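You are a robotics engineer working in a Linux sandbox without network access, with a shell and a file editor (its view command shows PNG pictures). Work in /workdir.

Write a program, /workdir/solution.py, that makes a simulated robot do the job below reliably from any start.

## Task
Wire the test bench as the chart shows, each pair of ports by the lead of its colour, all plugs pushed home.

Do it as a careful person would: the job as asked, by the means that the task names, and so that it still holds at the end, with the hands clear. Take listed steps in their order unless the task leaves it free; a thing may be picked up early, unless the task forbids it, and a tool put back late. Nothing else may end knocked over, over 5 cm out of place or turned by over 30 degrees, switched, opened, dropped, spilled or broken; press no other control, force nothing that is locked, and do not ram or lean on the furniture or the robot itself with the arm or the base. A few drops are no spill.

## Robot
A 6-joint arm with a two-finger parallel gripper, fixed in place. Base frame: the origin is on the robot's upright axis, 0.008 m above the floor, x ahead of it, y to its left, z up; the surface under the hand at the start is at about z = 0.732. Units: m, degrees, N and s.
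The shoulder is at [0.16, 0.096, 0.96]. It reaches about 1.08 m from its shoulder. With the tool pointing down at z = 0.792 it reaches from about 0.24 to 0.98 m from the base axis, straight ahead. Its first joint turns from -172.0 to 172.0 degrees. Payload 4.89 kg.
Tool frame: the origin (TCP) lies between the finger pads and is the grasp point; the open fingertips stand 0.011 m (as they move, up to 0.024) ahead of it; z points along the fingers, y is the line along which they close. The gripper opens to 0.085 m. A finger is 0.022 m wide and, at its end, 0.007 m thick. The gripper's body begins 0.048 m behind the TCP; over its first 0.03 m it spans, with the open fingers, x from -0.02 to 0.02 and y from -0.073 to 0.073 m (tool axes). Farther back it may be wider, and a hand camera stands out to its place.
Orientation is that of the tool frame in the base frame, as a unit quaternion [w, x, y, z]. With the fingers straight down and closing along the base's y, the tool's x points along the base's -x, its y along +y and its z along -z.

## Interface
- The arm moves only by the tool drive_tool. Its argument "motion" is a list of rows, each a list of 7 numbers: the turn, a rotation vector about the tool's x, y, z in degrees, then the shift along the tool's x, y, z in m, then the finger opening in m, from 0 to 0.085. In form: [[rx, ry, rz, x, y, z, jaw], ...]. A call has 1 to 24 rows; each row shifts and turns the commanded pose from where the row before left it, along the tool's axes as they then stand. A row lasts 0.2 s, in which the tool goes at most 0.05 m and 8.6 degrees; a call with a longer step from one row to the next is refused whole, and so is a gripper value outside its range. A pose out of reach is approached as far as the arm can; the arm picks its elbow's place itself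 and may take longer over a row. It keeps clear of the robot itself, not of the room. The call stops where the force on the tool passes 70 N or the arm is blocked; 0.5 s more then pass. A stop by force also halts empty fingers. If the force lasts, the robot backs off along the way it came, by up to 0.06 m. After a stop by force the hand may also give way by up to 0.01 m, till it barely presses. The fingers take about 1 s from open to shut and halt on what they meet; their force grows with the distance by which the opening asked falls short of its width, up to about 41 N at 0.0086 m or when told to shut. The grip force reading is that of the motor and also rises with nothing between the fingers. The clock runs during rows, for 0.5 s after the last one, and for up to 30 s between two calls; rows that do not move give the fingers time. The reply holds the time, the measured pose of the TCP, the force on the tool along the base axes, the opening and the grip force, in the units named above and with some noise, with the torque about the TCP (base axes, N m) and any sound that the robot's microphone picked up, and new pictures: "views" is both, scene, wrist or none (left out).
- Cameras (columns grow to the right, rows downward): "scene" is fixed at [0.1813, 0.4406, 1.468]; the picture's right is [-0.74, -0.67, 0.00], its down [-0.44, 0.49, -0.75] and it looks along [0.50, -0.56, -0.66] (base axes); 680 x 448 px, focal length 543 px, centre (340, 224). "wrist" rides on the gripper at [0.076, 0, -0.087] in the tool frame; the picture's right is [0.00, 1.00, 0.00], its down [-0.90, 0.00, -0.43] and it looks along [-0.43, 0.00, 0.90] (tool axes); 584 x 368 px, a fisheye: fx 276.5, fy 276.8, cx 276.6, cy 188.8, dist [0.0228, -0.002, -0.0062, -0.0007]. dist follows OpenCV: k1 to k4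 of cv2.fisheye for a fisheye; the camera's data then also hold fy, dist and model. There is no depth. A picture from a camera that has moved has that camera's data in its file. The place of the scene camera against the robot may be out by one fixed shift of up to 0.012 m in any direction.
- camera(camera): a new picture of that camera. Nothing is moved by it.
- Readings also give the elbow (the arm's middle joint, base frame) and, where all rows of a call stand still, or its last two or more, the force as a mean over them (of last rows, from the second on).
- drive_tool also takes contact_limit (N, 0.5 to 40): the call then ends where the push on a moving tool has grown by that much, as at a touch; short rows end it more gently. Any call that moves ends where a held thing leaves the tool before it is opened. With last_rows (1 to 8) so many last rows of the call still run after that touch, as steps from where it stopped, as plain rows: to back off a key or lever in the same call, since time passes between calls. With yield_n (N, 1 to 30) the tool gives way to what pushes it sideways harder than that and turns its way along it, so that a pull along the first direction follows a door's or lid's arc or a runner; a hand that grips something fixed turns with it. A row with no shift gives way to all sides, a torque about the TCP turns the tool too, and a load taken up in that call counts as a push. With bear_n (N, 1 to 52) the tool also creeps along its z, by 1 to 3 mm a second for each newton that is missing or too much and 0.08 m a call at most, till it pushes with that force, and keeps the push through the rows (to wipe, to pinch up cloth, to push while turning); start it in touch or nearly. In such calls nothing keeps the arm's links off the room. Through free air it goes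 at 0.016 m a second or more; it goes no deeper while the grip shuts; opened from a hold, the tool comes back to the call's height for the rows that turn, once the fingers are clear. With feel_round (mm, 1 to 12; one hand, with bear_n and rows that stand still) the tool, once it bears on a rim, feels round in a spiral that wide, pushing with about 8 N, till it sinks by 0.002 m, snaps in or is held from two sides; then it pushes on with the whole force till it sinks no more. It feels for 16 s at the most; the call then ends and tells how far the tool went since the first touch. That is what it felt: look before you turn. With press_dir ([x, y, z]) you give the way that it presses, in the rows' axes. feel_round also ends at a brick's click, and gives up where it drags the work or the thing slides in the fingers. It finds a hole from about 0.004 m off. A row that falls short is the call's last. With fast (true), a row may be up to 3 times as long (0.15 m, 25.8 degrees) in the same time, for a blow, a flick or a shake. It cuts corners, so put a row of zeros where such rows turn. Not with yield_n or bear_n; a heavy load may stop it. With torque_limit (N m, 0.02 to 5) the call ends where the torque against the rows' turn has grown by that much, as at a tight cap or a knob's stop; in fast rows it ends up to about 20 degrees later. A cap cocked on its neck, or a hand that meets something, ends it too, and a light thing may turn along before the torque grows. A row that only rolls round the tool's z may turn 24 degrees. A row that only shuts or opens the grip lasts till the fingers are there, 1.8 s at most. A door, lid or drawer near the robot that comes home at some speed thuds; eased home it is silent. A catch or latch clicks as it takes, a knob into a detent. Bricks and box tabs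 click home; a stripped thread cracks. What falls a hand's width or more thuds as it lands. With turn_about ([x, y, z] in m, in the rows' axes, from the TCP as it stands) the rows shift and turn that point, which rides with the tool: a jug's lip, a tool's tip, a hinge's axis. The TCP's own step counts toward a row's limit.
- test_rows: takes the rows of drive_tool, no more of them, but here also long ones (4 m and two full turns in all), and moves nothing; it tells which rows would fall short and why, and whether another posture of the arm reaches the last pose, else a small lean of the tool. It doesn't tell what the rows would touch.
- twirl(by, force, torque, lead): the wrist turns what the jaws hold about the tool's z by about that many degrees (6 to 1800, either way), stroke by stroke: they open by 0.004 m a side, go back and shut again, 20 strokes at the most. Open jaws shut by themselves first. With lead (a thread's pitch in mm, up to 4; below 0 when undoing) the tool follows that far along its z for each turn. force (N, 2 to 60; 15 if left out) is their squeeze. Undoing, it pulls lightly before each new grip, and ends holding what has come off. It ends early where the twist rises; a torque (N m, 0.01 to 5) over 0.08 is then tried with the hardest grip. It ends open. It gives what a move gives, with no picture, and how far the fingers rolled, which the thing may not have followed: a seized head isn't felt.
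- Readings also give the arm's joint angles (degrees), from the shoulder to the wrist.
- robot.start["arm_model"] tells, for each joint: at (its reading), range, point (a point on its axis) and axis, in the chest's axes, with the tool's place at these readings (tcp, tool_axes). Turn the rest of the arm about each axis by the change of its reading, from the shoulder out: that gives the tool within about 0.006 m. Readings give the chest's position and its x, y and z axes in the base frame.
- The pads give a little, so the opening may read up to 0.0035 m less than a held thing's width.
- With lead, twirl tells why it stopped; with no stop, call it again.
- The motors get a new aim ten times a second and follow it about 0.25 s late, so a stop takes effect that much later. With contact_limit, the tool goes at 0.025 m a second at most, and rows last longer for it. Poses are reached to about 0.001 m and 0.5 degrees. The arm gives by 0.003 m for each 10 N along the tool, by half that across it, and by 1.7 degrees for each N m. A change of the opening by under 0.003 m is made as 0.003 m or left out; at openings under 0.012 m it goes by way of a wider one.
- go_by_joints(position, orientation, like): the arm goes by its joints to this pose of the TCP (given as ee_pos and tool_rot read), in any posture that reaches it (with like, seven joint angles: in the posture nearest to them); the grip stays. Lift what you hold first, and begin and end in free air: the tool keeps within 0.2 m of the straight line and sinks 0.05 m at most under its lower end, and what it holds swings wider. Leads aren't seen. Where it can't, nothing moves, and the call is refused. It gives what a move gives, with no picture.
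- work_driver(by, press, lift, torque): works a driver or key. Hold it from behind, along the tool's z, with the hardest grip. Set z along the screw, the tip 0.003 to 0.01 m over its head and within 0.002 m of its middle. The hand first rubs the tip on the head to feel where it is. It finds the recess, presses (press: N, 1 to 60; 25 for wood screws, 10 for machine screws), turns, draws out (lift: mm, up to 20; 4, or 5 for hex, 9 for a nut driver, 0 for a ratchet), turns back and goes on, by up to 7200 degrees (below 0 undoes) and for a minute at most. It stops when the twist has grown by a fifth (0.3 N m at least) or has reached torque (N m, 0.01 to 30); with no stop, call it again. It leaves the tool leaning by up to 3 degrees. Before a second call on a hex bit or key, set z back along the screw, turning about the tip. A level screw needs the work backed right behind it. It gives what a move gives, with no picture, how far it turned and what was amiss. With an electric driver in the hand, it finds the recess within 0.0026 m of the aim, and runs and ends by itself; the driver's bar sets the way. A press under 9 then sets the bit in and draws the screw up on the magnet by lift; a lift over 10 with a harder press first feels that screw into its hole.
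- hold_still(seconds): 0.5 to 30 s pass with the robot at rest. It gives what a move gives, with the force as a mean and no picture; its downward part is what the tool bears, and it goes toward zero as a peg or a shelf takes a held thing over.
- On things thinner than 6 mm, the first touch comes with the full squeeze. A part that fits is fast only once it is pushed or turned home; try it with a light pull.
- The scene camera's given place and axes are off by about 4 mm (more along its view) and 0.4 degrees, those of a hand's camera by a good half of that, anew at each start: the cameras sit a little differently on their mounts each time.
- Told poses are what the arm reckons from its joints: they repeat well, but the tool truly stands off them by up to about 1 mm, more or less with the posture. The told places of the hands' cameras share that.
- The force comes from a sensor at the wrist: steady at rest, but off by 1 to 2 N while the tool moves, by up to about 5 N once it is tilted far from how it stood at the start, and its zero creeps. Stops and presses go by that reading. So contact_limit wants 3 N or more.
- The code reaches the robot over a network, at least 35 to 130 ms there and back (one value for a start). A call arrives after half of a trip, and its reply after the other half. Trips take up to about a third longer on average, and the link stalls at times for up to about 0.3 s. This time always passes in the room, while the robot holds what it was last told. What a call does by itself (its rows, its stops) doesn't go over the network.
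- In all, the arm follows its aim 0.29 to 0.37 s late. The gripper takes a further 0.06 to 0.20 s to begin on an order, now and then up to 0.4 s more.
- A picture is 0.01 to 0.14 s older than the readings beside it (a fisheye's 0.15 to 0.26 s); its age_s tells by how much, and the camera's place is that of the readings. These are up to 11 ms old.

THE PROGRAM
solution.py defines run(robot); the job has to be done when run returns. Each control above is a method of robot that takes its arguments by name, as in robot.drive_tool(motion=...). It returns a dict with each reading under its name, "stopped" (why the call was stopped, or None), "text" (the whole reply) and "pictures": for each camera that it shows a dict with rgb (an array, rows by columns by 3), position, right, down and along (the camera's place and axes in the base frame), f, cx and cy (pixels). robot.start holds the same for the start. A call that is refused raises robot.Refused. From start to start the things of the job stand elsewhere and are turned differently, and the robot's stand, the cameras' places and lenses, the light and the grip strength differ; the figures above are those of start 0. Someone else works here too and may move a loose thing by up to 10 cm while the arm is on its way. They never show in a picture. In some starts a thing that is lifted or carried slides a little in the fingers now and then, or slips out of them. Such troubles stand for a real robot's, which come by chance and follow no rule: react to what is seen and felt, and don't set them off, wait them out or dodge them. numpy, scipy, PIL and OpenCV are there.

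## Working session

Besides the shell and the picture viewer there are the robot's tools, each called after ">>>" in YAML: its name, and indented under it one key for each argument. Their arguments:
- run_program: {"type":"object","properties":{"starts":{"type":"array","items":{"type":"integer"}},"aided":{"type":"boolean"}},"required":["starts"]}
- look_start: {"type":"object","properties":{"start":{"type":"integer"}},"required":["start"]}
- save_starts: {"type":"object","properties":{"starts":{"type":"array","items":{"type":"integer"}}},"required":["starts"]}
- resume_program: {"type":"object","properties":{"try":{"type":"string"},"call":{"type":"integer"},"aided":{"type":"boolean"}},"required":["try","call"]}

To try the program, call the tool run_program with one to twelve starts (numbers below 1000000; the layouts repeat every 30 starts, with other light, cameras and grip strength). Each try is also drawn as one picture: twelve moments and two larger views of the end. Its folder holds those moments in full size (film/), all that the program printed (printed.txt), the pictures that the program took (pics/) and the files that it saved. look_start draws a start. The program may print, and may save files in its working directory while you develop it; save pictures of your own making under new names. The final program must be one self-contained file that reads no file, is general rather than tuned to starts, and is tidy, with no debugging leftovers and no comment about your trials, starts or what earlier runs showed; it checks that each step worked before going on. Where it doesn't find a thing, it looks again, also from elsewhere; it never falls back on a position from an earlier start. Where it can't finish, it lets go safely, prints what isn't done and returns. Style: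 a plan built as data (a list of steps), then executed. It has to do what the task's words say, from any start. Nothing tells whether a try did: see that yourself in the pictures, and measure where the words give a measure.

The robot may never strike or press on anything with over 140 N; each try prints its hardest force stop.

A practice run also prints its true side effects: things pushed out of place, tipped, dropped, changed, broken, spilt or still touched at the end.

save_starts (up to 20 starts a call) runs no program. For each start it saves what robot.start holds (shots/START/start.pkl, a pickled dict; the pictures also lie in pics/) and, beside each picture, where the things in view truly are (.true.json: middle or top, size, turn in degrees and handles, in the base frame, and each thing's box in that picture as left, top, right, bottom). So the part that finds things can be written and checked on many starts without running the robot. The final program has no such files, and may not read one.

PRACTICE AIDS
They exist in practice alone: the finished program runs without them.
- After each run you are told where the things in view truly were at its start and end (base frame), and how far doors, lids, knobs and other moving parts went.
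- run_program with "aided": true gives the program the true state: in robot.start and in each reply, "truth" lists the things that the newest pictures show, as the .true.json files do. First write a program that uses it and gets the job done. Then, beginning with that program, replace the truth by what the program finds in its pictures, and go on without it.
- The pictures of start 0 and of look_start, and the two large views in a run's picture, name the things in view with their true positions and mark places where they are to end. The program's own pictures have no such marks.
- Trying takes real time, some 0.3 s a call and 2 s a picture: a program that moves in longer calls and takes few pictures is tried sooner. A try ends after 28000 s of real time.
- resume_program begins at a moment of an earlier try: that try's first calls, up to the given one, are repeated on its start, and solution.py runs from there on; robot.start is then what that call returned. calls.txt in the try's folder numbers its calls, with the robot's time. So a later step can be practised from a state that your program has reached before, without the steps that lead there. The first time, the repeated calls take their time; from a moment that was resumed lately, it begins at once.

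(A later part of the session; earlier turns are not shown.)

View /workdir/tmp/a.png

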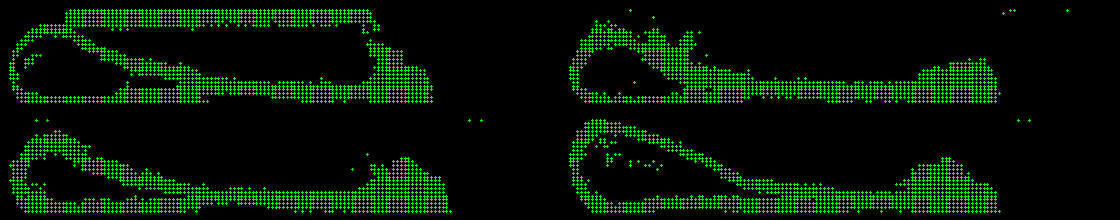

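```bash
cd /workdir && cmp solution.py tmp/final_032.py && wc -l solution.py src/*.py && cat build.sh
```

```text
  1536 solution.py
    38 src/base0.py
    28 src/cam0.py
    58 src/dev.py
    36 src/exp1.py
    23 src/exp2.py
    97 src/exp3.py
    15 src/exp4.py
     6 src/exp5.py
    80 src/p1_data.py
   238 src/p2_geom.py
   120 src/p3_bench.py
   336 src/p4_leads.py
   214 src/p5_grips.py
   583 src/p6_job.py
  3408 total
#!/bin/bash
# build.sh dev | final   (lines marked #D are development only)
cd /workdir
if [ "$1" = final ]; then cat src/p?_*.py | grep -v '#D$' > solution.py; else cat src/p?_*.py src/dev.py $2 > solution.py; fi
python3 -m py_compile solution.py && wc -l solution.py
```

```bash
cd /workdir && cat src/p6_job.py
```

```text
# ---------------------------------------------------------------- looking round

Scene = namedtuple("Scene", "views cells colours plugs seated")

# Where the hand looks at the ports from: x, y, z, heading, tilt.
PORT_LOOKS = [(-0.07, 0.08, 0.10, 0, 35), (-0.08, 0.0, 0.11, -35, 25), (-0.06, -0.06, 0.08, 0, 45),
              (-0.02, -0.15, 0.11, 0, 10), (-0.06, -0.16, 0.10, 35, 30), (-0.05, -0.26, 0.08, 0, 45),
              (-0.05, -0.33, 0.10, -35, 30), (-0.01, -0.41, 0.10, 0, 10), (-0.05, -0.47, 0.08, 0, 40),
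              (-0.05, -0.47, 0.10, 35, 30)]
# Where it looks down from, at the table before the devices and at its other half: x, y.
FRONT_LOOKS = [(-0.15 if i % 2 else -0.06, y) for i, y in enumerate(np.linspace(-0.60, 0.22, 12))]
BACK_LOOKS = [(-0.37 if i % 2 else -0.27, y) for i, y in enumerate(np.linspace(-0.60, 0.22, 12))]
# How those places are shifted, and their height; each look that has to be repeated is from the next of these.
VANTAGES = [(0.0, 0.0, 0.15), (-0.015, 0.02, 0.13), (0.015, -0.02, 0.165)]
TABLE_HEIGHT = 0.74


def look_from(arm, pose, **options):
    """The view from this pose, or from as near to it as the arm reaches."""
    return arm.look(*way_to(arm, arm.aim, arm.nearest(pose)), jaw=0.0, **options)


def overviews(arm):
    """Views of the room, one after the other: the scene camera's, then the hand's from high up."""
    high = arm.aim
    yield View(arm.robot.start["pictures"]["scene"])
    for heading in (0, 45, -45, 90, -90):
        arm.move(arm.aim.shifted((high.p[2] - arm.aim.p[2]) * UP))
        yield look_from(arm, Pose(R=turned(heading)) @ Pose([0.5, 0.0, high.p[2]], hand_down(0, 25)))
        yield View(arm.robot.camera(camera="scene")["pictures"]["scene"])


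def measure_bench(arm):
    """Refines the arm's work frame from close by; False if the bench isn't there."""
    TAG[0] = 'far'  #D
    views = [look_from(arm, Pose([-0.17, y, 0.20], hand_down(0, 35)), contact_limit=12) for y in (-0.3, -0.05)]
    arm.frame, likeness = align_fronts(views, arm.frame)
    if likeness < 0.8:
        return False
    TAG[0] = 'near'  #D
    views = [look_from(arm, Pose([x, y, z], hand_down(heading, tilt))) for x, y, z, heading, tilt in PORT_LOOKS]
    for reach in (0.009, 0.004):
        arm.frame, arm.mount, names = fit_bench(views, arm.frame, arm.mount, reach)
    note('bench', likeness, len(names))  #D
    return len(names) >= 20


def find_bench(arm):
    """Sets the arm's work frame to the bench frame."""
    for view in overviews(arm):
        arm.frame = spot_bench(view, TABLE_HEIGHT)
        if arm.frame and measure_bench(arm):
            return
        arm.frame, arm.mount = Pose(), Pose()
    raise GiveUp("the bench wasn't found")


def read_scene(views, wired):
    """What the views show of the leads, given the ports that have their plugs."""
    cells, colours, likeness = carve_table(views)
    tether = np.zeros(len(cells))  # no part of a lead is farther from its ports than it is long
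    for port in wired:
        tether += (colours == WIRING[port]) * np.linalg.norm(cells - port_place(port), axis=1)
    cells, colours, likeness = (values[tether < LEAD_LENGTH] for values in (cells, colours, likeness))
    seated = [Plug(WIRING[port], PORTS[port].kind, Pose(port_place(port)), False, 1.0) for port in wired]
    plugs = []
    for colour, *ports in CHART:
        own = colours == colour
        for plug in seated:
            own &= outside_plug(plug, cells) > 0.008 * (plug.colour == colour)
        kinds = [PORTS[port].kind for port in ports if port not in wired]
        plugs += find_plugs(views, cells[own], likeness[own], colour, kinds) if kinds else []
    return Scene(views, cells, colours, plugs, seated)


def survey(arm, wired, rows, lane, vantage):
    """Looks over the table from these rows of places, or over its part around a lane."""
    views = []
    TAG[0] = 'survey'  #D
    for row in rows:
        places = [(x, y) for x, y in row if lane is None or abs(y - lane) < 0.21]
        if abs(places[0][1] - arm.pose.p[1]) > abs(places[-1][1] - arm.pose.p[1]):
            places.reverse()
        views += [LeadView(look_from(arm, Pose([x, y, 0.0], hand_down()).shifted(vantage))) for x, y in places]
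    keep_scene(read_scene(views, wired), [], [(port,) for port in wired]); return KEPT[0]  #D
    return read_scene(views, wired)


def inspect(arm, scene, plug):
    """The scene and the plug as close views from both its sides show them; no plug if it is gone."""
    middle, views = middle_of(plug) * [1.0, 1.0, 0.0], []
    TAG[0] = 'side'  #D
    for side in (-1, 1):
        headings = [heading_of(plug.pose.R[:, 0]) + side * turn for turn in (70, 50, 30)]
        poses = [Pose(middle, turned(heading)) @ Pose([-0.025, 0.0, 0.085], hand_down(0, 12)) for heading in headings]
        poses = [pose.shifted(-back * AHEAD) for pose in poses for back in (0.0, 0.03, 0.06)]
        pose = next((pose for pose in poses if arm.reaches(pose) and clear_of_devices(pose, 0.0, 0.01)), None)
        if pose:
            views.append(LeadView(look_from(arm, pose)))
    keep = np.ones(len(scene.cells), bool)
    for view in views:
        index, pixels = view.lookup(scene.cells)
        keep[index] &= (view.taken[pixels] > 0.2) | (scene.colours[index] == "white")
    scene = scene._replace(cells=scene.cells[keep], colours=scene.colours[keep])
    seen = fit_plug(views + scene.views, plug)
    note_plug('seen', arm, seen)  #D
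    return scene, rested(seen, scene) if seen.score > max(0.55, plug.score - 0.2) else None


def still_there(view, grip, colour, plug):
    """Whether the view from above the grip shows the plug, or else the cord, where it was."""
    if plug and in_port(plug):
        return True
    if not (plug and Outline([view], plug).windows):
        under_tips = grip.tool.outer(grid(span(0.008, 0.001), span(0.004, 0.001), FINGERTIP - 0.003))
        return view.view.sample(under_tips, view.maps[colour]).max(1).mean() > 0.25
    now = fit_plug([view], plug)
    before, after = view.view.project(np.array([middle_of(plug), middle_of(now)]))
    note('hover', now.score, after - before)  #D
    return now.score > plug.score - 0.25 and np.linalg.norm(after - before) < 4


# ---------------------------------------------------------------- handling leads and plugs

# Where the pin feels for the hole, aside of and above where it should be.
FEELING = [(0, 0), (0, 0.0016), (0, -0.0016), (0, 0.0032), (0, -0.0032), (0.0014, 0), (-0.0014, 0), (0, 0.0048)]
# In newtons: the push that takes a plug to its stop, the most that a grip may hold, the most that a plug may need.
FIRM, GRIPPED, HARDEST = 17, 28, 50


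def holds(arm, width, slack=0.0036):
    return width - slack < arm.opening < width + 0.0016


def rise_empty(arm):
    """Lifts the open hand, then shuts it to make sure that no cord has stayed between the fingers."""
    for jaw in (0.03, 0.06, 0.085):
        arm.move(arm.aim.shifted(-max(0.13 - arm.aim.p[2], 0.03) * arm.aim.R[:, 2]), jaw=jaw, step=0.012)
        arm.move(jaw=0.0, rest=1)
        if arm.opening < 0.001:
            return
        note('CAUGHT', arm.opening * 1000); snap(arm, 'caught')  #D
        arm.move(jaw=jaw, rest=1)
    raise GiveUp("a cord is caught in the hand")


def let_go(arm, gap, back=0.0):
    """Opens the fingers by the gap and takes them off what they held, first backward and then up."""
    arm.move(jaw=max(arm.opening + gap, 0.013), rest=1)
    behind = arm.aim.shifted(-back * AHEAD)
    arm.move(behind, behind.shifted(-0.022 * behind.R[:, 2]), step=0.005)
    rise_empty(arm)


def set_down(arm):
    arm.move(arm.aim.shifted((0.002 - tip_height(arm.pose)) * UP), step=0.003, contact_limit=3.5)
    let_go(arm, 0.016)


def lower_to(arm, place):
    """Lowers the open hand over the last bit without leaving it to graze anything; False if it can't get there."""
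    if not arm.move(arm.aim.shifted(place + 0.0003 * UP - arm.pose.p), step=0.0012, contact_limit=4):
        note('down', False, (arm.pose.p - place) * 1000, arm.force)  #D
        return arm.pose.p[2] < place[2] + 0.002 and arm.move(arm.aim.shifted(CLEARANCE * UP))
    for _ in range(3):
        if not -0.0002 < arm.pose.p[2] - place[2] < 0.0004:
            arm.move(arm.aim.shifted(0.8 * (place[2] + 0.0001 - arm.pose.p[2]) * UP))
            note('trim', (arm.pose.p - place) * 1000)  #D
    note('down', True, (arm.pose.p - place) * 1000, arm.force)  #D
    return True


def take(arm, grip, colour, plug=None):
    """Closes the fingers at a grip on a lead's plug or cord; False, with the hand clear again, if that fails."""
    def above(height):
        return grip.tool.shifted(arm.level * UP + height / grip.tool.R[2, 2] * grip.tool.R[:, 2])

    TAG[0] = 'hover'  #D
    view = LeadView(arm.look(*way_to(arm, arm.aim, above(0.055)), jaw=grip.jaw), grip.jaw)
    if still_there(view, grip, colour, plug) and arm.move(above(0.008), step=0.005, contact_limit=5):
        arm.settle(above(0.005))
        if lower_to(arm, above(0.0).p):
            arm.move(jaw=0.0, rest=1)
            note('width', arm.opening * 1000, 'clear', (tip_height(arm.pose) - arm.level) * 1000)  #D
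            if holds(arm, grip.width, slack=0.0028):
                return True
    else: note('GONE', (arm.pose.p - grip.tool.p) * 1000)  #D
    snap(arm, 'nogrip')  #D
    arm.misses.append(grip.tool.outer(FINGERTIP * UP))
    arm.move(jaw=grip.jaw, rest=1)
    arm.move(above(0.055), step=0.01)
    rise_empty(arm)
    return False


def carry(arm, goal, width):
    """Lifts what is held over the other leads and lowers it to the goal; False if it snags or is lost."""
    up, over = (pose.shifted((CARRY_HEIGHT + FINGERTIP - pose.p[2]) * UP) for pose in (arm.aim, goal))
    return arm.move(up, *way_to(arm, up, over), goal, step=0.004, contact_limit=5) and holds(arm, width)


def move_lead(arm, scene, colour, x, y):
    """Lets a loose lead hang by its middle and lays it down folded, its plugs at x, y and toward the devices.

    Returns the hold that it was moved by, or None if it didn't get there."""
    def holding(place):
        return arm.nearest(Pose(place, turned(-facing) @ grip.tool.R))

    hold = middle_hold(arm, scene, colour)
    note('PARK', colour, hold and '%.2f %d to %d %d' % (hold[0].cost, hold[2] * 1000, x * 1000, y * 1000))  #D
    if not (hold and take(arm, hold.grip, colour)):
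        return None
    grip, cord, offset = hold
    length = FOLDED + offset
    x = max(x, TABLE_FRONT + 0.055 + length)
    ends = np.mean([course.poses[0].outer(0.03 * AHEAD) for course in courses(scene, colour)], 0)
    askew = wrapped(heading_of(cord.inner(ends)) + 90)
    facing = heading_of(cord.R[:, 0]) - 90 + np.clip(askew, -35, 35) * (abs(askew) < 100)
    high = 0.8 * ends + 0.2 * cord.p
    high[0], high[2] = min(high[0], -0.32 if scene.seated else -0.12), length + 0.08
    high, landing = arm.nearest(Pose(high, grip.tool.R)), holding([x - 0.005, y, length + 0.055])
    hanging = holding(landing.p + [-0.02, 0.0, 0.025])
    angles = np.radians([75, 60, 45, 30, 5])
    xs = np.maximum(landing.p[0] + 0.005 - length * np.cos(angles), hindmost(arm, y))
    arc = [holding([x, y, z]) for x, z in zip(xs, 0.03 + length * np.sin(angles))]
    arrived = (arm.move(arm.aim.shifted(0.015 * UP), step=0.003, rest=1)
               and arm.move(arm.aim.shifted(0.065 * UP), high, step=0.005, contact_limit=4.5)
               and arm.move(*way_to(arm, high, hanging), landing, step=0.01, rest=3)
               and arm.move(*arc, step=0.008) and holds(arm, CORD))
    if not arrived: note('SNAG', arm.reply['stopped'], arm.opening * 1000); snap(arm, 'snag')  #D
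    if holds(arm, CORD):
        set_down(arm)
    else:
        let_go(arm, 0.016)
    return hold if arrived else None


def draw_out(arm, scene, plug):
    """Draws the held plug back from under the devices and the plugs in them; False if it snags."""
    tip, middle = plug.pose.outer(SHAPES[plug.kind].pin * AHEAD), middle_of(plug)
    beneath = any(abs(other.pose.p[1] - point[1]) < 0.018 for other in scene.seated for point in (tip, middle))
    way = max(tip[0], middle[0]) + (0.04 if beneath else 0.014)
    return way < 0 or arm.move(arm.aim.shifted([-way, 0.0, 0.002]), step=0.003, contact_limit=5)


def push(arm, idle, farthest, force, until=lambda: False):
    """Pushes ahead in small steps up to that force, giving way to what the port does sideways."""
    for _ in range(45):
        load = arm.force - idle
        if until() or -load[0] > force or arm.pose.p[0] > farthest:
            return
        if not arm.move(arm.aim.shifted([0.001, *np.clip(0.0001 * load[1:], -0.0004, 0.0004)])):
            return
        note('  push', (arm.pose.p - [farthest - 0.004, 0, 0]) * 1000, arm.force - idle, arm.sounds)  #D


def ease_off(arm, more=0.0):
    arm.move(arm.aim.shifted((min(arm.pose.p[0] - arm.aim.p[0], 0.0) - more) * AHEAD))


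def insert(arm, home, pin):
    """Feels for the port with the held plug and pushes as far as the grip can; False if the pin doesn't enter."""
    def depth():
        return arm.pose.p[0] - home.p[0] + pin

    def snapped():
        return "snap" in arm.sounds

    width, farthest = arm.opening, home.p[0] + 0.004
    for aside, higher in FEELING:
        arm.settle(home.shifted([-pin - 0.004, aside, higher]))
        idle, arm.sounds = arm.force, ""
        arm.move(arm.aim.shifted((pin + 0.003) * AHEAD), step=0.0008, contact_limit=4)
        touch = depth()
        note('poke', higher * 1000., depth() * 1000, (arm.pose.p - home.p)[1:] * 1000, arm.force - idle, arm.sounds)  #D
        push(arm, idle, farthest, 12, snapped)
        entered = depth() > 0.003
        if snapped() or entered or depth() > touch + 0.0008:
            push(arm, idle, farthest, GRIPPED, snapped)
            if snapped():
                push(arm, idle, farthest, np.clip((idle - arm.force)[0] + 6, FIRM, 24))
            ease_off(arm)
            return snapped() or entered
        snap(arm, 'miss')  #D
        ease_off(arm, 0.004)
        if not holds(arm, width):
            break
    return False


def shove(arm, port):
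    """Slides the fingers behind the plug in a port and pushes on its back; False if it doesn't get home."""
    corner = arm.pose.outer([-FINGER_HALF, 0.0, FINGERTIP])
    home = arm.pose.shifted(port_place(port) - [SHAPES[PORTS[port].kind].length, 0.0, 0.001] - corner)
    arm.move(jaw=max(arm.opening + 0.005, 0.013), rest=1)
    arm.settle(home.shifted(-0.009 * AHEAD))
    arm.move(jaw=0.0065, rest=1)
    idle, arm.sounds = arm.force, ""
    note('SHOVE', port, arm.opening * 1000, idle)  #D
    push(arm, idle, home.p[0] + 0.004, HARDEST, lambda: "snap" in arm.sounds)
    at_stop = arm.pose.p[0] > home.p[0] - 0.001 and (idle - arm.force)[0] > GRIPPED
    push(arm, idle, home.p[0] + 0.004, GRIPPED)
    note('shoved', at_stop, arm.sounds, (arm.pose.p - home.p) * 1000, arm.opening * 1000); snap(arm, 'shove')  #D
    ease_off(arm)
    return at_stop or "snap" in arm.sounds


def knobs_at(port):
    return KNOB_LENGTH if port.startswith("SUPPLY") else 0.0


def before_port(home, port):
    """The tool's pose with the plug before the port, given its pose with the plug home."""
    return home.shifted(-(SHAPES[PORTS[port].kind].pin + knobs_at(port) + 0.01) * AHEAD)


# ---------------------------------------------------------------- the job

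# The order of work: the lead, the lane where it is laid out, and its ports.  While one plug is carried
# to the port farther off, the other one waits on bare table, beside the leads that are already in.
ORDER = [
    ("white", -0.32), ("green", -0.475), ("blue", -0.16),
    ("red", -0.066), ("black", 0.06), ("yellow", 0.10),
]
FIRST = ORDER[0][0]
PARKING_LANES = np.linspace(0.15, -0.52, 6)
PARKED, LAID_OUT = -0.245, -0.065  # the x of a lead's plugs
PATIENCE = 10  # how many steps may fail for one lead

Step = namedtuple("Step", "action colour place", defaults=(None, None))


def ports_of(colour):
    return [port for port in WIRING if WIRING[port] == colour]


def other_port(port):
    return next(other for other in ports_of(WIRING[port]) if other != port)


def worked_before(colour, lane):
    """Whether another lead is wired in front of a parking lane before the turn of this one comes."""
    earlier = ORDER[:list(dict(ORDER)).index(colour)]
    places = [y for _, y in earlier] + [PORTS[port].y for other, _ in earlier for port in ports_of(other)]
    return any(abs(y - lane) < 0.1 for y in places)


def shortfall(arm, lane):
    """By how much the part of a parking lane that the arm reaches is too short for a lead."""
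    return max(hindmost(arm, lane) + 0.02 + FOLDED - PARKED, 0.0)


def parking_x(arm, colour, lane):
    """A lead may jut far out of a short lane only where it is in no other's way."""
    return PARKED + min(shortfall(arm, lane), 0.025 if worked_before(colour, lane) else LAID_OUT - PARKED)


class Job:
    """The actions that the steps of the plan name; each tells whether it worked."""

    def __init__(self, arm):
        self.arm = arm
        self.wired = {}  # the ports that have their plugs, each with the count of pops when it was pushed home
        self.lanes = {}  # where each loose lead was last put
        self.setbacks = 0  # how many steps in a row have failed

    def survey(self, rows=(FRONT_LOOKS, BACK_LOOKS), lane=None):
        return survey(self.arm, self.wired, rows, lane, VANTAGES[self.setbacks % len(VANTAGES)])

    def look_for(self, colour, row):
        """Surveys the lane where the lead was put, and the whole table if its plugs aren't seen there."""
        if colour in self.lanes and not self.setbacks:
            scene = self.survey([row], self.lanes[colour])
            if sum(plug.colour == colour for plug in scene.plugs + scene.seated) == 2:
                return scene
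        return self.survey()

    def feel_table(self, *_):
        """Touches the table where it is bare, so that grips can be low without the fingers grazing it."""
        arm, places = self.arm, grid(span(0.06, 0.02) - 0.15, span(0.1, 0.02) - 0.2, 0.0).reshape(-1, 3)
        cells = self.survey([FRONT_LOOKS], places[:, 1].mean()).cells
        bare = places[cKDTree(cells).query(places)[0].argmax()]
        over = arm.nearest(Pose(bare + 0.08 * UP, hand_down(0, 10)))
        felt = arm.move(over) and not arm.move(over.shifted(-0.06 * UP), step=0.0012, contact_limit=4)
        level = tip_height(arm.pose)
        note('level', felt, level * 1000, arm.force, bare * 1000)  #D
        arm.move(over, step=0.008)
        if felt and abs(level) < 0.002:
            arm.level = level
        return arm.level == level

    def parking_options(self, scene, colour, place):
        """The cost of laying the lead that lies about that place in each lane."""
        hold, others = middle_hold(self.arm, scene, colour), scene.cells[scene.colours != colour]
        if not hold:
            return
        awkward = hold.grip.cost / 2 + 3 * burden(scene, colour) + 10 * place[0] + 1.5 * (colour == FIRST)
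        for lane in PARKING_LANES:
            taken = ramp(abs(others[:, 1] - lane), 0.07, 0.04) * ramp(others[:, 0], PARKED + 0.04, PARKED - 0.06)
            cramped = shortfall(self.arm, lane) * (40 if worked_before(colour, lane) else -10)
            yield awkward + taken.sum() / 60 + 2 * abs(lane - place[1]) + cramped, colour, lane

    def clear_front(self, *_):
        """Lays the leads side by side away from the devices, the uppermost first, so that none gets tangled."""
        tries = Counter()
        while True:
            scene = self.survey()
            lines = {colour: [pose.p for course in courses(scene, colour) for pose in course.poses]
                     for colour in COLOURS}
            places = {colour: np.mean(line, 0) for colour, line in lines.items() if line and tries[colour] < 3}
            left = {colour for colour, place in places.items()
                    if colour not in self.lanes or place[0] > parking_x(self.arm, colour, self.lanes[colour]) - 0.04}
            options = [option for colour in left for option in self.parking_options(scene, colour, places[colour])]
            if left == {FIRST} or not options:
                return all(lines.values())
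            _, colour, lane = min(options)
            tries[colour] += 1
            if move_lead(self.arm, scene, colour, parking_x(self.arm, colour, lane), lane):
                self.lanes[colour] = lane

    def lay_out(self, colour, lane):
        """Lays a loose lead before the devices, and once more if it had to be taken far from its middle."""
        for _ in range(2):
            scene = self.look_for(colour, BACK_LOOKS)
            self.lanes.pop(colour, None)
            hold = move_lead(self.arm, scene, colour, LAID_OUT, lane)
            if not hold:
                return False
            if hold.offset < 0.025:
                break
        self.lanes[colour] = lane
        return True

    def plug_in(self, colour, port):
        """Takes the plug on the port's side of the lead and pushes it home; failing that, puts it back."""
        arm, kind, scene = self.arm, PORTS[port].kind, self.look_for(colour, FRONT_LOOKS)
        note('STEP', colour, port, 1.0, 'try', 1, 'plugs', len(scene.plugs), 12 - len(scene.seated))  #D
        plugs = [plug for plug in scene.plugs if (plug.colour, plug.kind) == (colour, kind)]
        if not plugs:
            if plug_in_port(scene.views, colour, port):
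                self.wired[port] = None
            return port in self.wired
        side = PORTS[port].y - PORTS[other_port(port)].y
        scene, plug = inspect(arm, scene, max(plugs, key=lambda plug: side * plug.pose.p[1]))
        grip = plug and plugging_grip(arm, scene, plug, port)
        if grip: note('grip', grip.cost, 'tilt', np.degrees(np.arccos(-grip.tool.R[2, 2])), plug.pose.inner(grip.tool.outer([-.011, 0, .0242])) * 1000, grip.jaw * 1000, 'z', plug.pose.p[2] * 1000, pitch_of(plug.pose))  #D
        if not (grip and take(arm, grip, colour, plug)):
            return False
        taken_at, home = arm.pose, home_pose(arm.pose, plug, port)
        before = before_port(home, port)
        if draw_out(arm, scene, plug) and carry(arm, before, grip.width):
            if insert(arm, home, SHAPES[kind].pin):
                return self.leave_seated(port, "snap" in arm.sounds or shove(arm, port))
            arm.move(arm.aim.shifted((before.p[0] - arm.aim.p[0]) * AHEAD), step=0.003)
        else: note('CARRY', arm.reply['stopped'], arm.opening * 1000, arm.force, arm.pose.p * 1000); snap(arm, 'snag')  #D
        if holds(arm, grip.width):
            carry(arm, taken_at.shifted([min(LAID_OUT - 0.02 - taken_at.p[0], 0.0), 0.0, 0.012]), grip.width)
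            set_down(arm)
        else:
            let_go(arm, 0.016)
        return False

    def leave_seated(self, port, home):
        """Lets go of the plug in a port; one that isn't home is then taken out again."""
        self.wired[port] = self.arm.pops
        let_go(self.arm, 0.005, back=knobs_at(port) + 0.002)
        if not home:
            self.unplug(WIRING[port], port)
        return home

    def take_seated(self, port):
        """Takes hold of the plug in a port and returns it; None if it isn't there or can't be taken."""
        scene = self.survey([FRONT_LOOKS], PORTS[port].y)
        plug = plug_in_port(scene.views, WIRING[port], port)
        if not plug:
            note('EMPTY', port)  #D
            self.wired.pop(port, None)
            return None
        grip = plugging_grip(self.arm, scene, plug, port)
        note('press', port, grip and grip.cost, plug.score, plug.pose.p[0] * 1000, heading_of(plug.pose.R[:, 0]))  #D
        return plug if grip and take(self.arm, grip, plug.colour, plug) else None

    def press_home(self, _, port):
        """Sets the plug in a port straight and presses it to its stop once more, as other leads may have tugged it."""
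        arm, plug = self.arm, self.take_seated(port)
        if not plug:
            return False
        home, idle = home_pose(arm.pose, plug, port), arm.force
        arm.sounds = ""  #D
        if abs(heading_of(plug.pose.R[:, 0])) > 1:
            arm.move(home.shifted(plug.pose.p[0] * AHEAD), step=0.001)
        push(arm, idle, home.p[0] + 0.002, FIRM)
        ease_off(arm)
        return self.leave_seated(port, self.wired.get(port) == arm.pops or shove(arm, port))

    def all_in(self, *_):
        """Whether no plug was heard coming out since any of them was pushed home."""
        return all(pops == self.arm.pops for pops in self.wired.values())

    def unplug(self, colour, port):
        """Pulls the plug out of a port, if it is in, and draws its lead away from the devices."""
        arm, plug = self.arm, port in self.wired and self.take_seated(port)
        self.lanes.pop(colour, None)
        if plug:
            note('UNPLUG')  #D
            pops = arm.pops
            arm.move(before_port(arm.aim, port), step=0.002, rest=1)
            arm.pops = max(pops, arm.pops - 1)  # this one was meant
            del self.wired[port]
            carry(arm, Pose([-0.2, dict(ORDER)[colour], arm.aim.p[2]], arm.aim.R), SHAPES[plug.kind].width)
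            set_down(arm)
        return port not in self.wired


def wiring_steps(colour, lane):
    ports = sorted(ports_of(colour), key=lambda port: -abs(PORTS[port].y - lane))
    return [Step(Job.lay_out, colour, lane)] + [Step(Job.plug_in, colour, port) for port in ports]


def pressing_steps():
    return [Step(Job.press_home, WIRING[port], port) for port in PORTS if port in WIRING] + [Step(Job.all_in)]


def make_plan():
    plan = [Step(Job.feel_table), Step(Job.clear_front)]
    for colour, lane in ORDER:
        plan += wiring_steps(colour, lane)
    return plan + pressing_steps()


def remedy(job, step, failures):
    """The steps to take after a step has failed that many times."""
    if step.action in (Job.feel_table, Job.clear_front):
        return [step] if failures < len(VANTAGES) else []
    if step.action is Job.all_in:
        return pressing_steps() if failures < 3 else []
    if step.action is Job.press_home and step.place not in job.wired:
        return [step._replace(action=Job.plug_in)]
    if step.action is Job.plug_in and failures % 2 == 0:
        lane = dict(ORDER)[step.colour] + (0.0, 0.015, -0.015)[failures // 2 % 3]
        return [Step(Job.unplug, step.colour, other_port(step.place))] + wiring_steps(step.colour, lane)
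    return [step]


def execute(job, plan):
    steps, failures, troubles = list(plan), Counter(), Counter()
    while steps:
        step = steps.pop(0)
        if troubles[step.colour] >= PATIENCE or step.action is Job.plug_in and step.place in job.wired:
            continue
        if step.action(job, step.colour, step.place):
            job.setbacks = 0
            continue
        print("A step didn't work:", step.action.__name__, step.colour or "")
        job.setbacks += 1
        failures[step] += 1
        troubles[step.colour] += 1
        note('FAIL', step.action.__name__, failures[step])  #D
        if sum(failures.values()) > 12: raise GiveUp("dev limit")  #D
        steps[:0] = remedy(job, step, failures[step])


def run(robot):
    arm = Arm(robot)
    job = Job(arm)
    try:
        arm.swings = [arm.free_swing(side) for side in (-1, 1)]
        note('swings', arm.swings)  #D
        find_bench(arm)
        execute(job, make_plan())
        arm.move(arm.aim.shifted([-0.08, 0.0, 0.06]))
    except (GiveUp, robot.Refused) as reason:
        print("Stopped:", reason)
        if arm.opening > arm.jaw + 0.001:
            with suppress(GiveUp, robot.Refused):
                set_down(arm)
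    for port, colour in WIRING.items():
        if port not in job.wired:
            print(f"Not done: the {colour} lead isn't in {port}.")
        elif job.wired[port] != arm.pops:
            print(f"Not done: the {colour} plug in {port} may have come loose.")
```

```bash
cd /workdir && cat src/p1_data.py src/p2_geom.py
```

```text
"""Wires the test bench as its chart shows.

Lengths are in metres, angles in degrees.  Once the bench is found, all work is done in the
bench frame: the origin lies on the table under the supply's minus port, x points into the
fronts of the devices, y to the left along them, z up.
"""
import copy
import re
from collections import Counter, namedtuple
from contextlib import suppress
from itertools import product

import cv2
import numpy as np
from scipy import ndimage
from scipy.optimize import least_squares
from scipy.spatial import cKDTree
from scipy.spatial.transform import Rotation

# The chart: lead, port, port.
CHART = [
    ("yellow", "SUPPLY 12 V", "TESTER 12 V"),
    ("black", "SUPPLY -", "BOOT BOX -"),
    ("red", "SUPPLY +", "BOOT BOX +"),
    ("white", "HUB 3", "PHONE A"),
    ("blue", "HUB 1", "PHONE B"),
    ("green", "HUB 4", "PHONE C"),
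]
WIRING = {port: colour for colour, *ports in CHART for port in ports}

# A plug's origin is its shoulder, where the pin leaves the body; its x runs along the pin.
Shape = namedtuple("Shape", "width height length pin pin_width round")
SHAPES = {
    "banana": Shape(0.011, 0.011, 0.027, 0.016, 0.004, True),
    "barrel": Shape(0.011, 0.011, 0.026, 0.010, 0.0055, True),
    "USB-A": Shape(0.017, 0.009, 0.024, 0.010, 0.012, False),
    "USB-C": Shape(0.013, 0.008, 0.022, 0.008, 0.0085, False),
}
CORD, CORD_LENGTH, LEAD_LENGTH = 0.004, 0.42, 0.5  # a lead's thickness, and its length without and with the plugs

PORT_HEIGHT = 0.034
DARK, RED, METAL = (42, 42, 40), (150, 50, 45), (120, 120, 118)
Port = namedtuple("Port", "y kind collar")
PORTS = {
    "TESTER 12 V": Port(0.115, "barrel", None),
    "SUPPLY 12 V": Port(0.036, "barrel", None),
    "SUPPLY -": Port(0.0, "banana", DARK),
    "SUPPLY +": Port(-0.036, "banana", RED),
    "BOOT BOX +": Port(-0.097, "banana", RED),
    "BOOT BOX -": Port(-0.133, "banana", DARK),
    "HUB 1": Port(-0.197, "USB-A", None),
    "HUB 2": Port(-0.229, "USB-A", None),
    "HUB 3": Port(-0.261, "USB-A", None),
    "HUB 4": Port(-0.293, "USB-A", None),
    "PHONE A": Port(-0.374, "USB-C", None),
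    "PHONE B": Port(-0.448, "USB-C", None),
    "PHONE C": Port(-0.522, "USB-C", None),
}

# The fronts of the devices.
Front = namedtuple("Front", "right left bottom top colour")
FRONTS = {
    "tester": Front(0.075, 0.155, 0.002, 0.058, (70, 72, 75)),
    "supply": Front(-0.055, 0.055, 0.002, 0.145, (172, 172, 160)),
    "boot box": Front(-0.155, -0.075, 0.002, 0.058, (182, 104, 50)),
    "hub": Front(-0.315, -0.175, 0.002, 0.056, (48, 49, 47)),
    "phone stand": Front(-0.557, -0.335, 0.0, 0.027, (105, 106, 104)),
    "phone A": Front(-0.407, -0.341, 0.027, 0.043, (86, 56, 108)),
    "phone B": Front(-0.478, -0.417, 0.027, 0.043, (162, 98, 112)),
    "phone C": Front(-0.552, -0.490, 0.027, 0.043, (48, 116, 120)),
}
KNOBS_Y, KNOB_HEIGHT, KNOB_RADIUS, KNOB_LENGTH = (-0.026, 0.026), 0.080, 0.009, 0.012
# The free part of the table.
TABLE_FRONT, TABLE_LEFT, MAT_EDGE = -0.52, 0.24, -0.61

AHEAD, LEFT, UP = np.eye(3)


class GiveUp(Exception):
    """The job can't go on."""


# ---------------------------------------------------------------- geometry and cameras

class Pose:
    """A position and a rotation matrix; poses chain with @."""

    def __init__(self, p=(0.0, 0.0, 0.0), R=np.eye(3)):
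        self.p, self.R = np.array(p, float), np.array(R, float)

    def __matmul__(self, other):
        return Pose(self.p + self.R @ other.p, self.R @ other.R)

    def inverse(self):
        return Pose(-self.R.T @ self.p, self.R.T)

    def shifted(self, by):
        return Pose(self.p + by, self.R)

    def outer(self, points):
        """Points given in this frame, as the frame around it has them."""
        return np.asarray(points) @ self.R.T + self.p

    def inner(self, points):
        return (np.asarray(points) - self.p) @ self.R


def turned(heading=0.0, pitch=0.0, roll=0.0):
    return Rotation.from_euler("ZYX", [heading, pitch, roll], degrees=True).as_matrix()


def hand_down(heading=0.0, tilt=0.0):
    """Fingers down and tilted toward the heading, with the camera behind them."""
    return turned(heading, 180.0 - tilt)


def heading_of(vector):
    return float(np.degrees(np.arctan2(vector[1], vector[0])))


def wrapped(angle):
    return (angle + 180.0) % 360.0 - 180.0


def unit(vector):
    return vector / np.maximum(np.linalg.norm(vector, axis=-1, keepdims=True), 1e-12)


def grid(xs, ys, zs):
    """All combinations as points; an axis given by a single number is left out of the shape."""
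    return np.squeeze(np.stack(np.meshgrid(xs, ys, zs, indexing="ij"), -1))


def span(half, step):
    count = int(round(half / step))
    return np.arange(-count, count + 1) * step


def blurred(image, sigma):
    return cv2.GaussianBlur(image.astype(np.float32), (0, 0), sigma)


def ramp(value, zero, one):
    return np.clip((value - zero) / (one - zero), 0.0, 1.0)


class View:
    """A picture with its camera."""

    def __init__(self, picture):
        self.rgb = np.ascontiguousarray(picture["rgb"])
        axes = np.column_stack([picture["right"], picture["down"], picture["along"]])
        self.told = self.pose = Pose(picture["position"], axes)
        self.focal = np.array([picture["f"], picture.get("fy", picture["f"])])
        self.centre = np.array([picture["cx"], picture["cy"]])
        self.lens = [*picture["dist"][::-1], 1.0] if picture.get("model") == "fisheye" else None

    def placed(self, frame, mount):
        """The same view in another frame, with the error of the camera's mount taken out."""
        view = copy.copy(self)
        view.pose = frame.inverse() @ self.told @ mount
        return view

    def project(self, points):
        q = self.pose.inner(points)
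        if self.lens is None:
            scale = 1.0 / np.maximum(q[..., 2], 1e-3)
        else:
            off_axis = np.maximum(np.hypot(q[..., 0], q[..., 1]), 1e-9)
            angle = np.arctan2(off_axis, q[..., 2])
            scale = angle * np.polyval(self.lens, angle * angle) / off_axis
        return q[..., :2] * scale[..., None] * self.focal + self.centre

    def pixels(self):
        rows, columns = np.indices(self.rgb.shape[:2])
        return np.dstack([columns, rows])

    def rays(self):
        """The direction of each pixel of a fisheye picture."""
        offset = (self.pixels() - self.centre) / self.focal
        angles = np.linspace(0.0, 1.4, 200)
        bent = angles * np.polyval(self.lens, angles ** 2)
        angle = np.interp(np.linalg.norm(offset, axis=-1, keepdims=True), bent, angles)
        return np.dstack([unit(offset) * np.sin(angle), np.cos(angle)]) @ self.pose.R.T

    def sample(self, points, image=None):
        """What the picture, or an image made from it, shows at a 2-D array of points."""
        pixels = self.project(points).astype(np.float32)
        return cv2.remap(np.float32(self.rgb if image is None else image), pixels, None, cv2.INTER_LINEAR)


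def clear_of_hand(pixels, jaw=0.0):
    """Whether these pixels of a wrist picture show the room rather than the hand or the lens's rim."""
    column, row = pixels[..., 0] - 278, pixels[..., 1]
    hand_begins = np.interp(abs(column) - 1200 * jaw, [42, 50, 90, 240], [206, 258, 264, 350])
    return (row > 1) & (row < hand_begins) & (abs(column) < 275) & (np.hypot(column, row - 189) < 290)


# ---------------------------------------------------------------- the arm

FIRST_JOINT = np.array([0.06, 0.0, 0.96])
# How far the arm is stretched, and how far its first and its last joint are turned.
Posture = namedtuple("Posture", "stretch swing twist")


class Arm:
    """Moves the tool between poses of the work frame and keeps the newest readings."""

    def __init__(self, robot):
        self.robot = robot
        self.frame, self.mount = Pose(), Pose()
        self.level = 0.0  # how much higher the table is felt than seen
        self.sounds, self.pops = "", 0  # what was heard of late, and how often a plug was heard coming out
        self.misses = []  # where grips have failed
        self.swings = [-170.0, 170.0]  # the free range of the first joint
        self._read(robot.start)
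        self._aim = self._measured
        self.jaw = min(self.opening, 0.085)

    def _read(self, reply):
        w, x, y, z = reply["tool_rot"]
        self._measured = Pose(reply["ee_pos"], Rotation.from_quat([x, y, z, w]).as_matrix())
        self.reply, self.opening = reply, reply["grip_width"]
        self._listen(reply)

    def _listen(self, reply):
        heard = str(reply.get("heard") or "")
        self.sounds += heard
        self.pops += heard.count("pop")

    @property
    def pose(self):
        return self.frame.inverse() @ self._measured

    @property
    def aim(self):
        return self.frame.inverse() @ self._aim

    @property
    def force(self):
        return self.frame.R.T @ self.reply.get("mean force", self.reply["force"])

    def move(self, *path, jaw=None, step=0.025, rest=0, **options):
        """Goes through the poses in straight lines; False if it was stopped on the way."""
        self.jaw = self.jaw if jaw is None else jaw
        rows, start = [], self.aim
        for goal in path or [start]:
            leg = start.inverse() @ goal
            turn = Rotation.from_matrix(leg.R).as_rotvec(degrees=True)
            count = int(max(np.linalg.norm(leg.p) / step, np.linalg.norm(turn) / 8.0)) + 1
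            for i in range(count):
                so_far = Rotation.from_rotvec(turn * i / count, degrees=True)
                rows.append([*(turn / count), *so_far.inv().apply(leg.p / count), self.jaw])
            start = goal
        rows = np.array(rows + [[0.0] * 6 + [self.jaw]] * rest).tolist()
        views = options.pop("views", None)
        while rows:
            batch, rows = rows[:24], rows[24:]
            if views and not rows:
                options["views"] = views
            self._read(self.robot.drive_tool(motion=batch, **options))
            for row in batch:
                self._aim = self._aim @ Pose(row[3:6], Rotation.from_rotvec(row[:3], degrees=True).as_matrix())
            if self.reply["stopped"] or self._fell_short():
                note('SHORT', self.pose.p * 1000, self.aim.p * 1000, self.reply['joint angles']) if not self.reply["stopped"] else 0  #D
                self._aim = self._measured
                return False
        if rest and np.linalg.norm(self.force) < 2.5:
            self._aim = self._measured
        return True

    def _fell_short(self):
        """Whether the tool is much farther from its aim than the load on it explains."""
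        miss, load = self._aim.inverse() @ self._measured, np.linalg.norm(self.force)
        angle = np.degrees(Rotation.from_matrix(miss.R).magnitude())
        return np.linalg.norm(miss.p) > 0.010 + 0.0004 * load or angle > 3.5 + 0.1 * load

    def settle(self, goal):
        """Goes to a nearby pose and makes up for what the arm falls short of it."""
        self.move(goal, step=0.004, rest=1)
        if np.linalg.norm(goal.p - self.pose.p) > 0.0002:
            self.move(self.aim.shifted(np.clip(goal.p - self.pose.p, -0.0015, 0.0015)), rest=1)

    def posture(self, pose):
        tool = self.frame @ pose
        wrist = tool.outer([0.0, 0.0, -0.242]) - FIRST_JOINT
        swing = heading_of(wrist) - np.degrees(np.arcsin(min(0.134 / np.hypot(*wrist[:2]), 1.0)))
        sideways = turned(swing)[:, 1]
        forearm_end = wrist + 0.1 * unit(np.cross(sideways, tool.R[:, 2])) - 0.134 * sideways
        return Posture(np.linalg.norm(forearm_end), swing, heading_of(sideways @ tool.R[:, 1::-1]))

    def free_swing(self, side):
        """How far the first joint turns to that side before the arm meets the robot's own stand."""
        path = [self.frame.inverse() @ Pose(FIRST_JOINT, turned(side * angle)) @ Pose([0.6, 0.0, -0.1], hand_down())
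                for angle in np.linspace(66, 135, 24)]
        legs = [start.inverse() @ goal for start, goal in zip([self.aim] + path, path)]
        rows = [[*Rotation.from_matrix(leg.R).as_rotvec(degrees=True), *leg.p, self.jaw] for leg in legs]
        short = re.search(r"fall short: row (\d+)", self.robot.test_rows(motion=np.array(rows).tolist())["text"])
        return self.posture(path[max(int(short[1]) - 2, 0) if short else -1]).swing - 2 * side

    def reaches(self, pose):
        """Whether the arm gets there without folding up, stretching out straight or winding up its wrist."""
        stretch, swing, twist = self.posture(pose)
        return 0.158 < stretch < 0.805 and self.swings[0] < swing < self.swings[1] and abs(twist) < 167

    def nearest(self, pose):
        """The pose, shifted along x as far as it takes to reach it."""
        shifts = sorted(np.arange(-0.2, 0.35, 0.005), key=abs)
        return next((near for near in (pose.shifted(shift * AHEAD) for shift in shifts) if self.reaches(near)), pose)

    def look(self, *path, **options):
        """The wrist camera's view from the end of the path."""
        if self.move(*path, rest=2, views="wrist", **options):
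            reply = self.reply
        else:
            reply = self.robot.camera(camera="wrist")
            self._listen(reply)
        return View(reply["pictures"]["wrist"]).placed(self.frame, self.mount)
```

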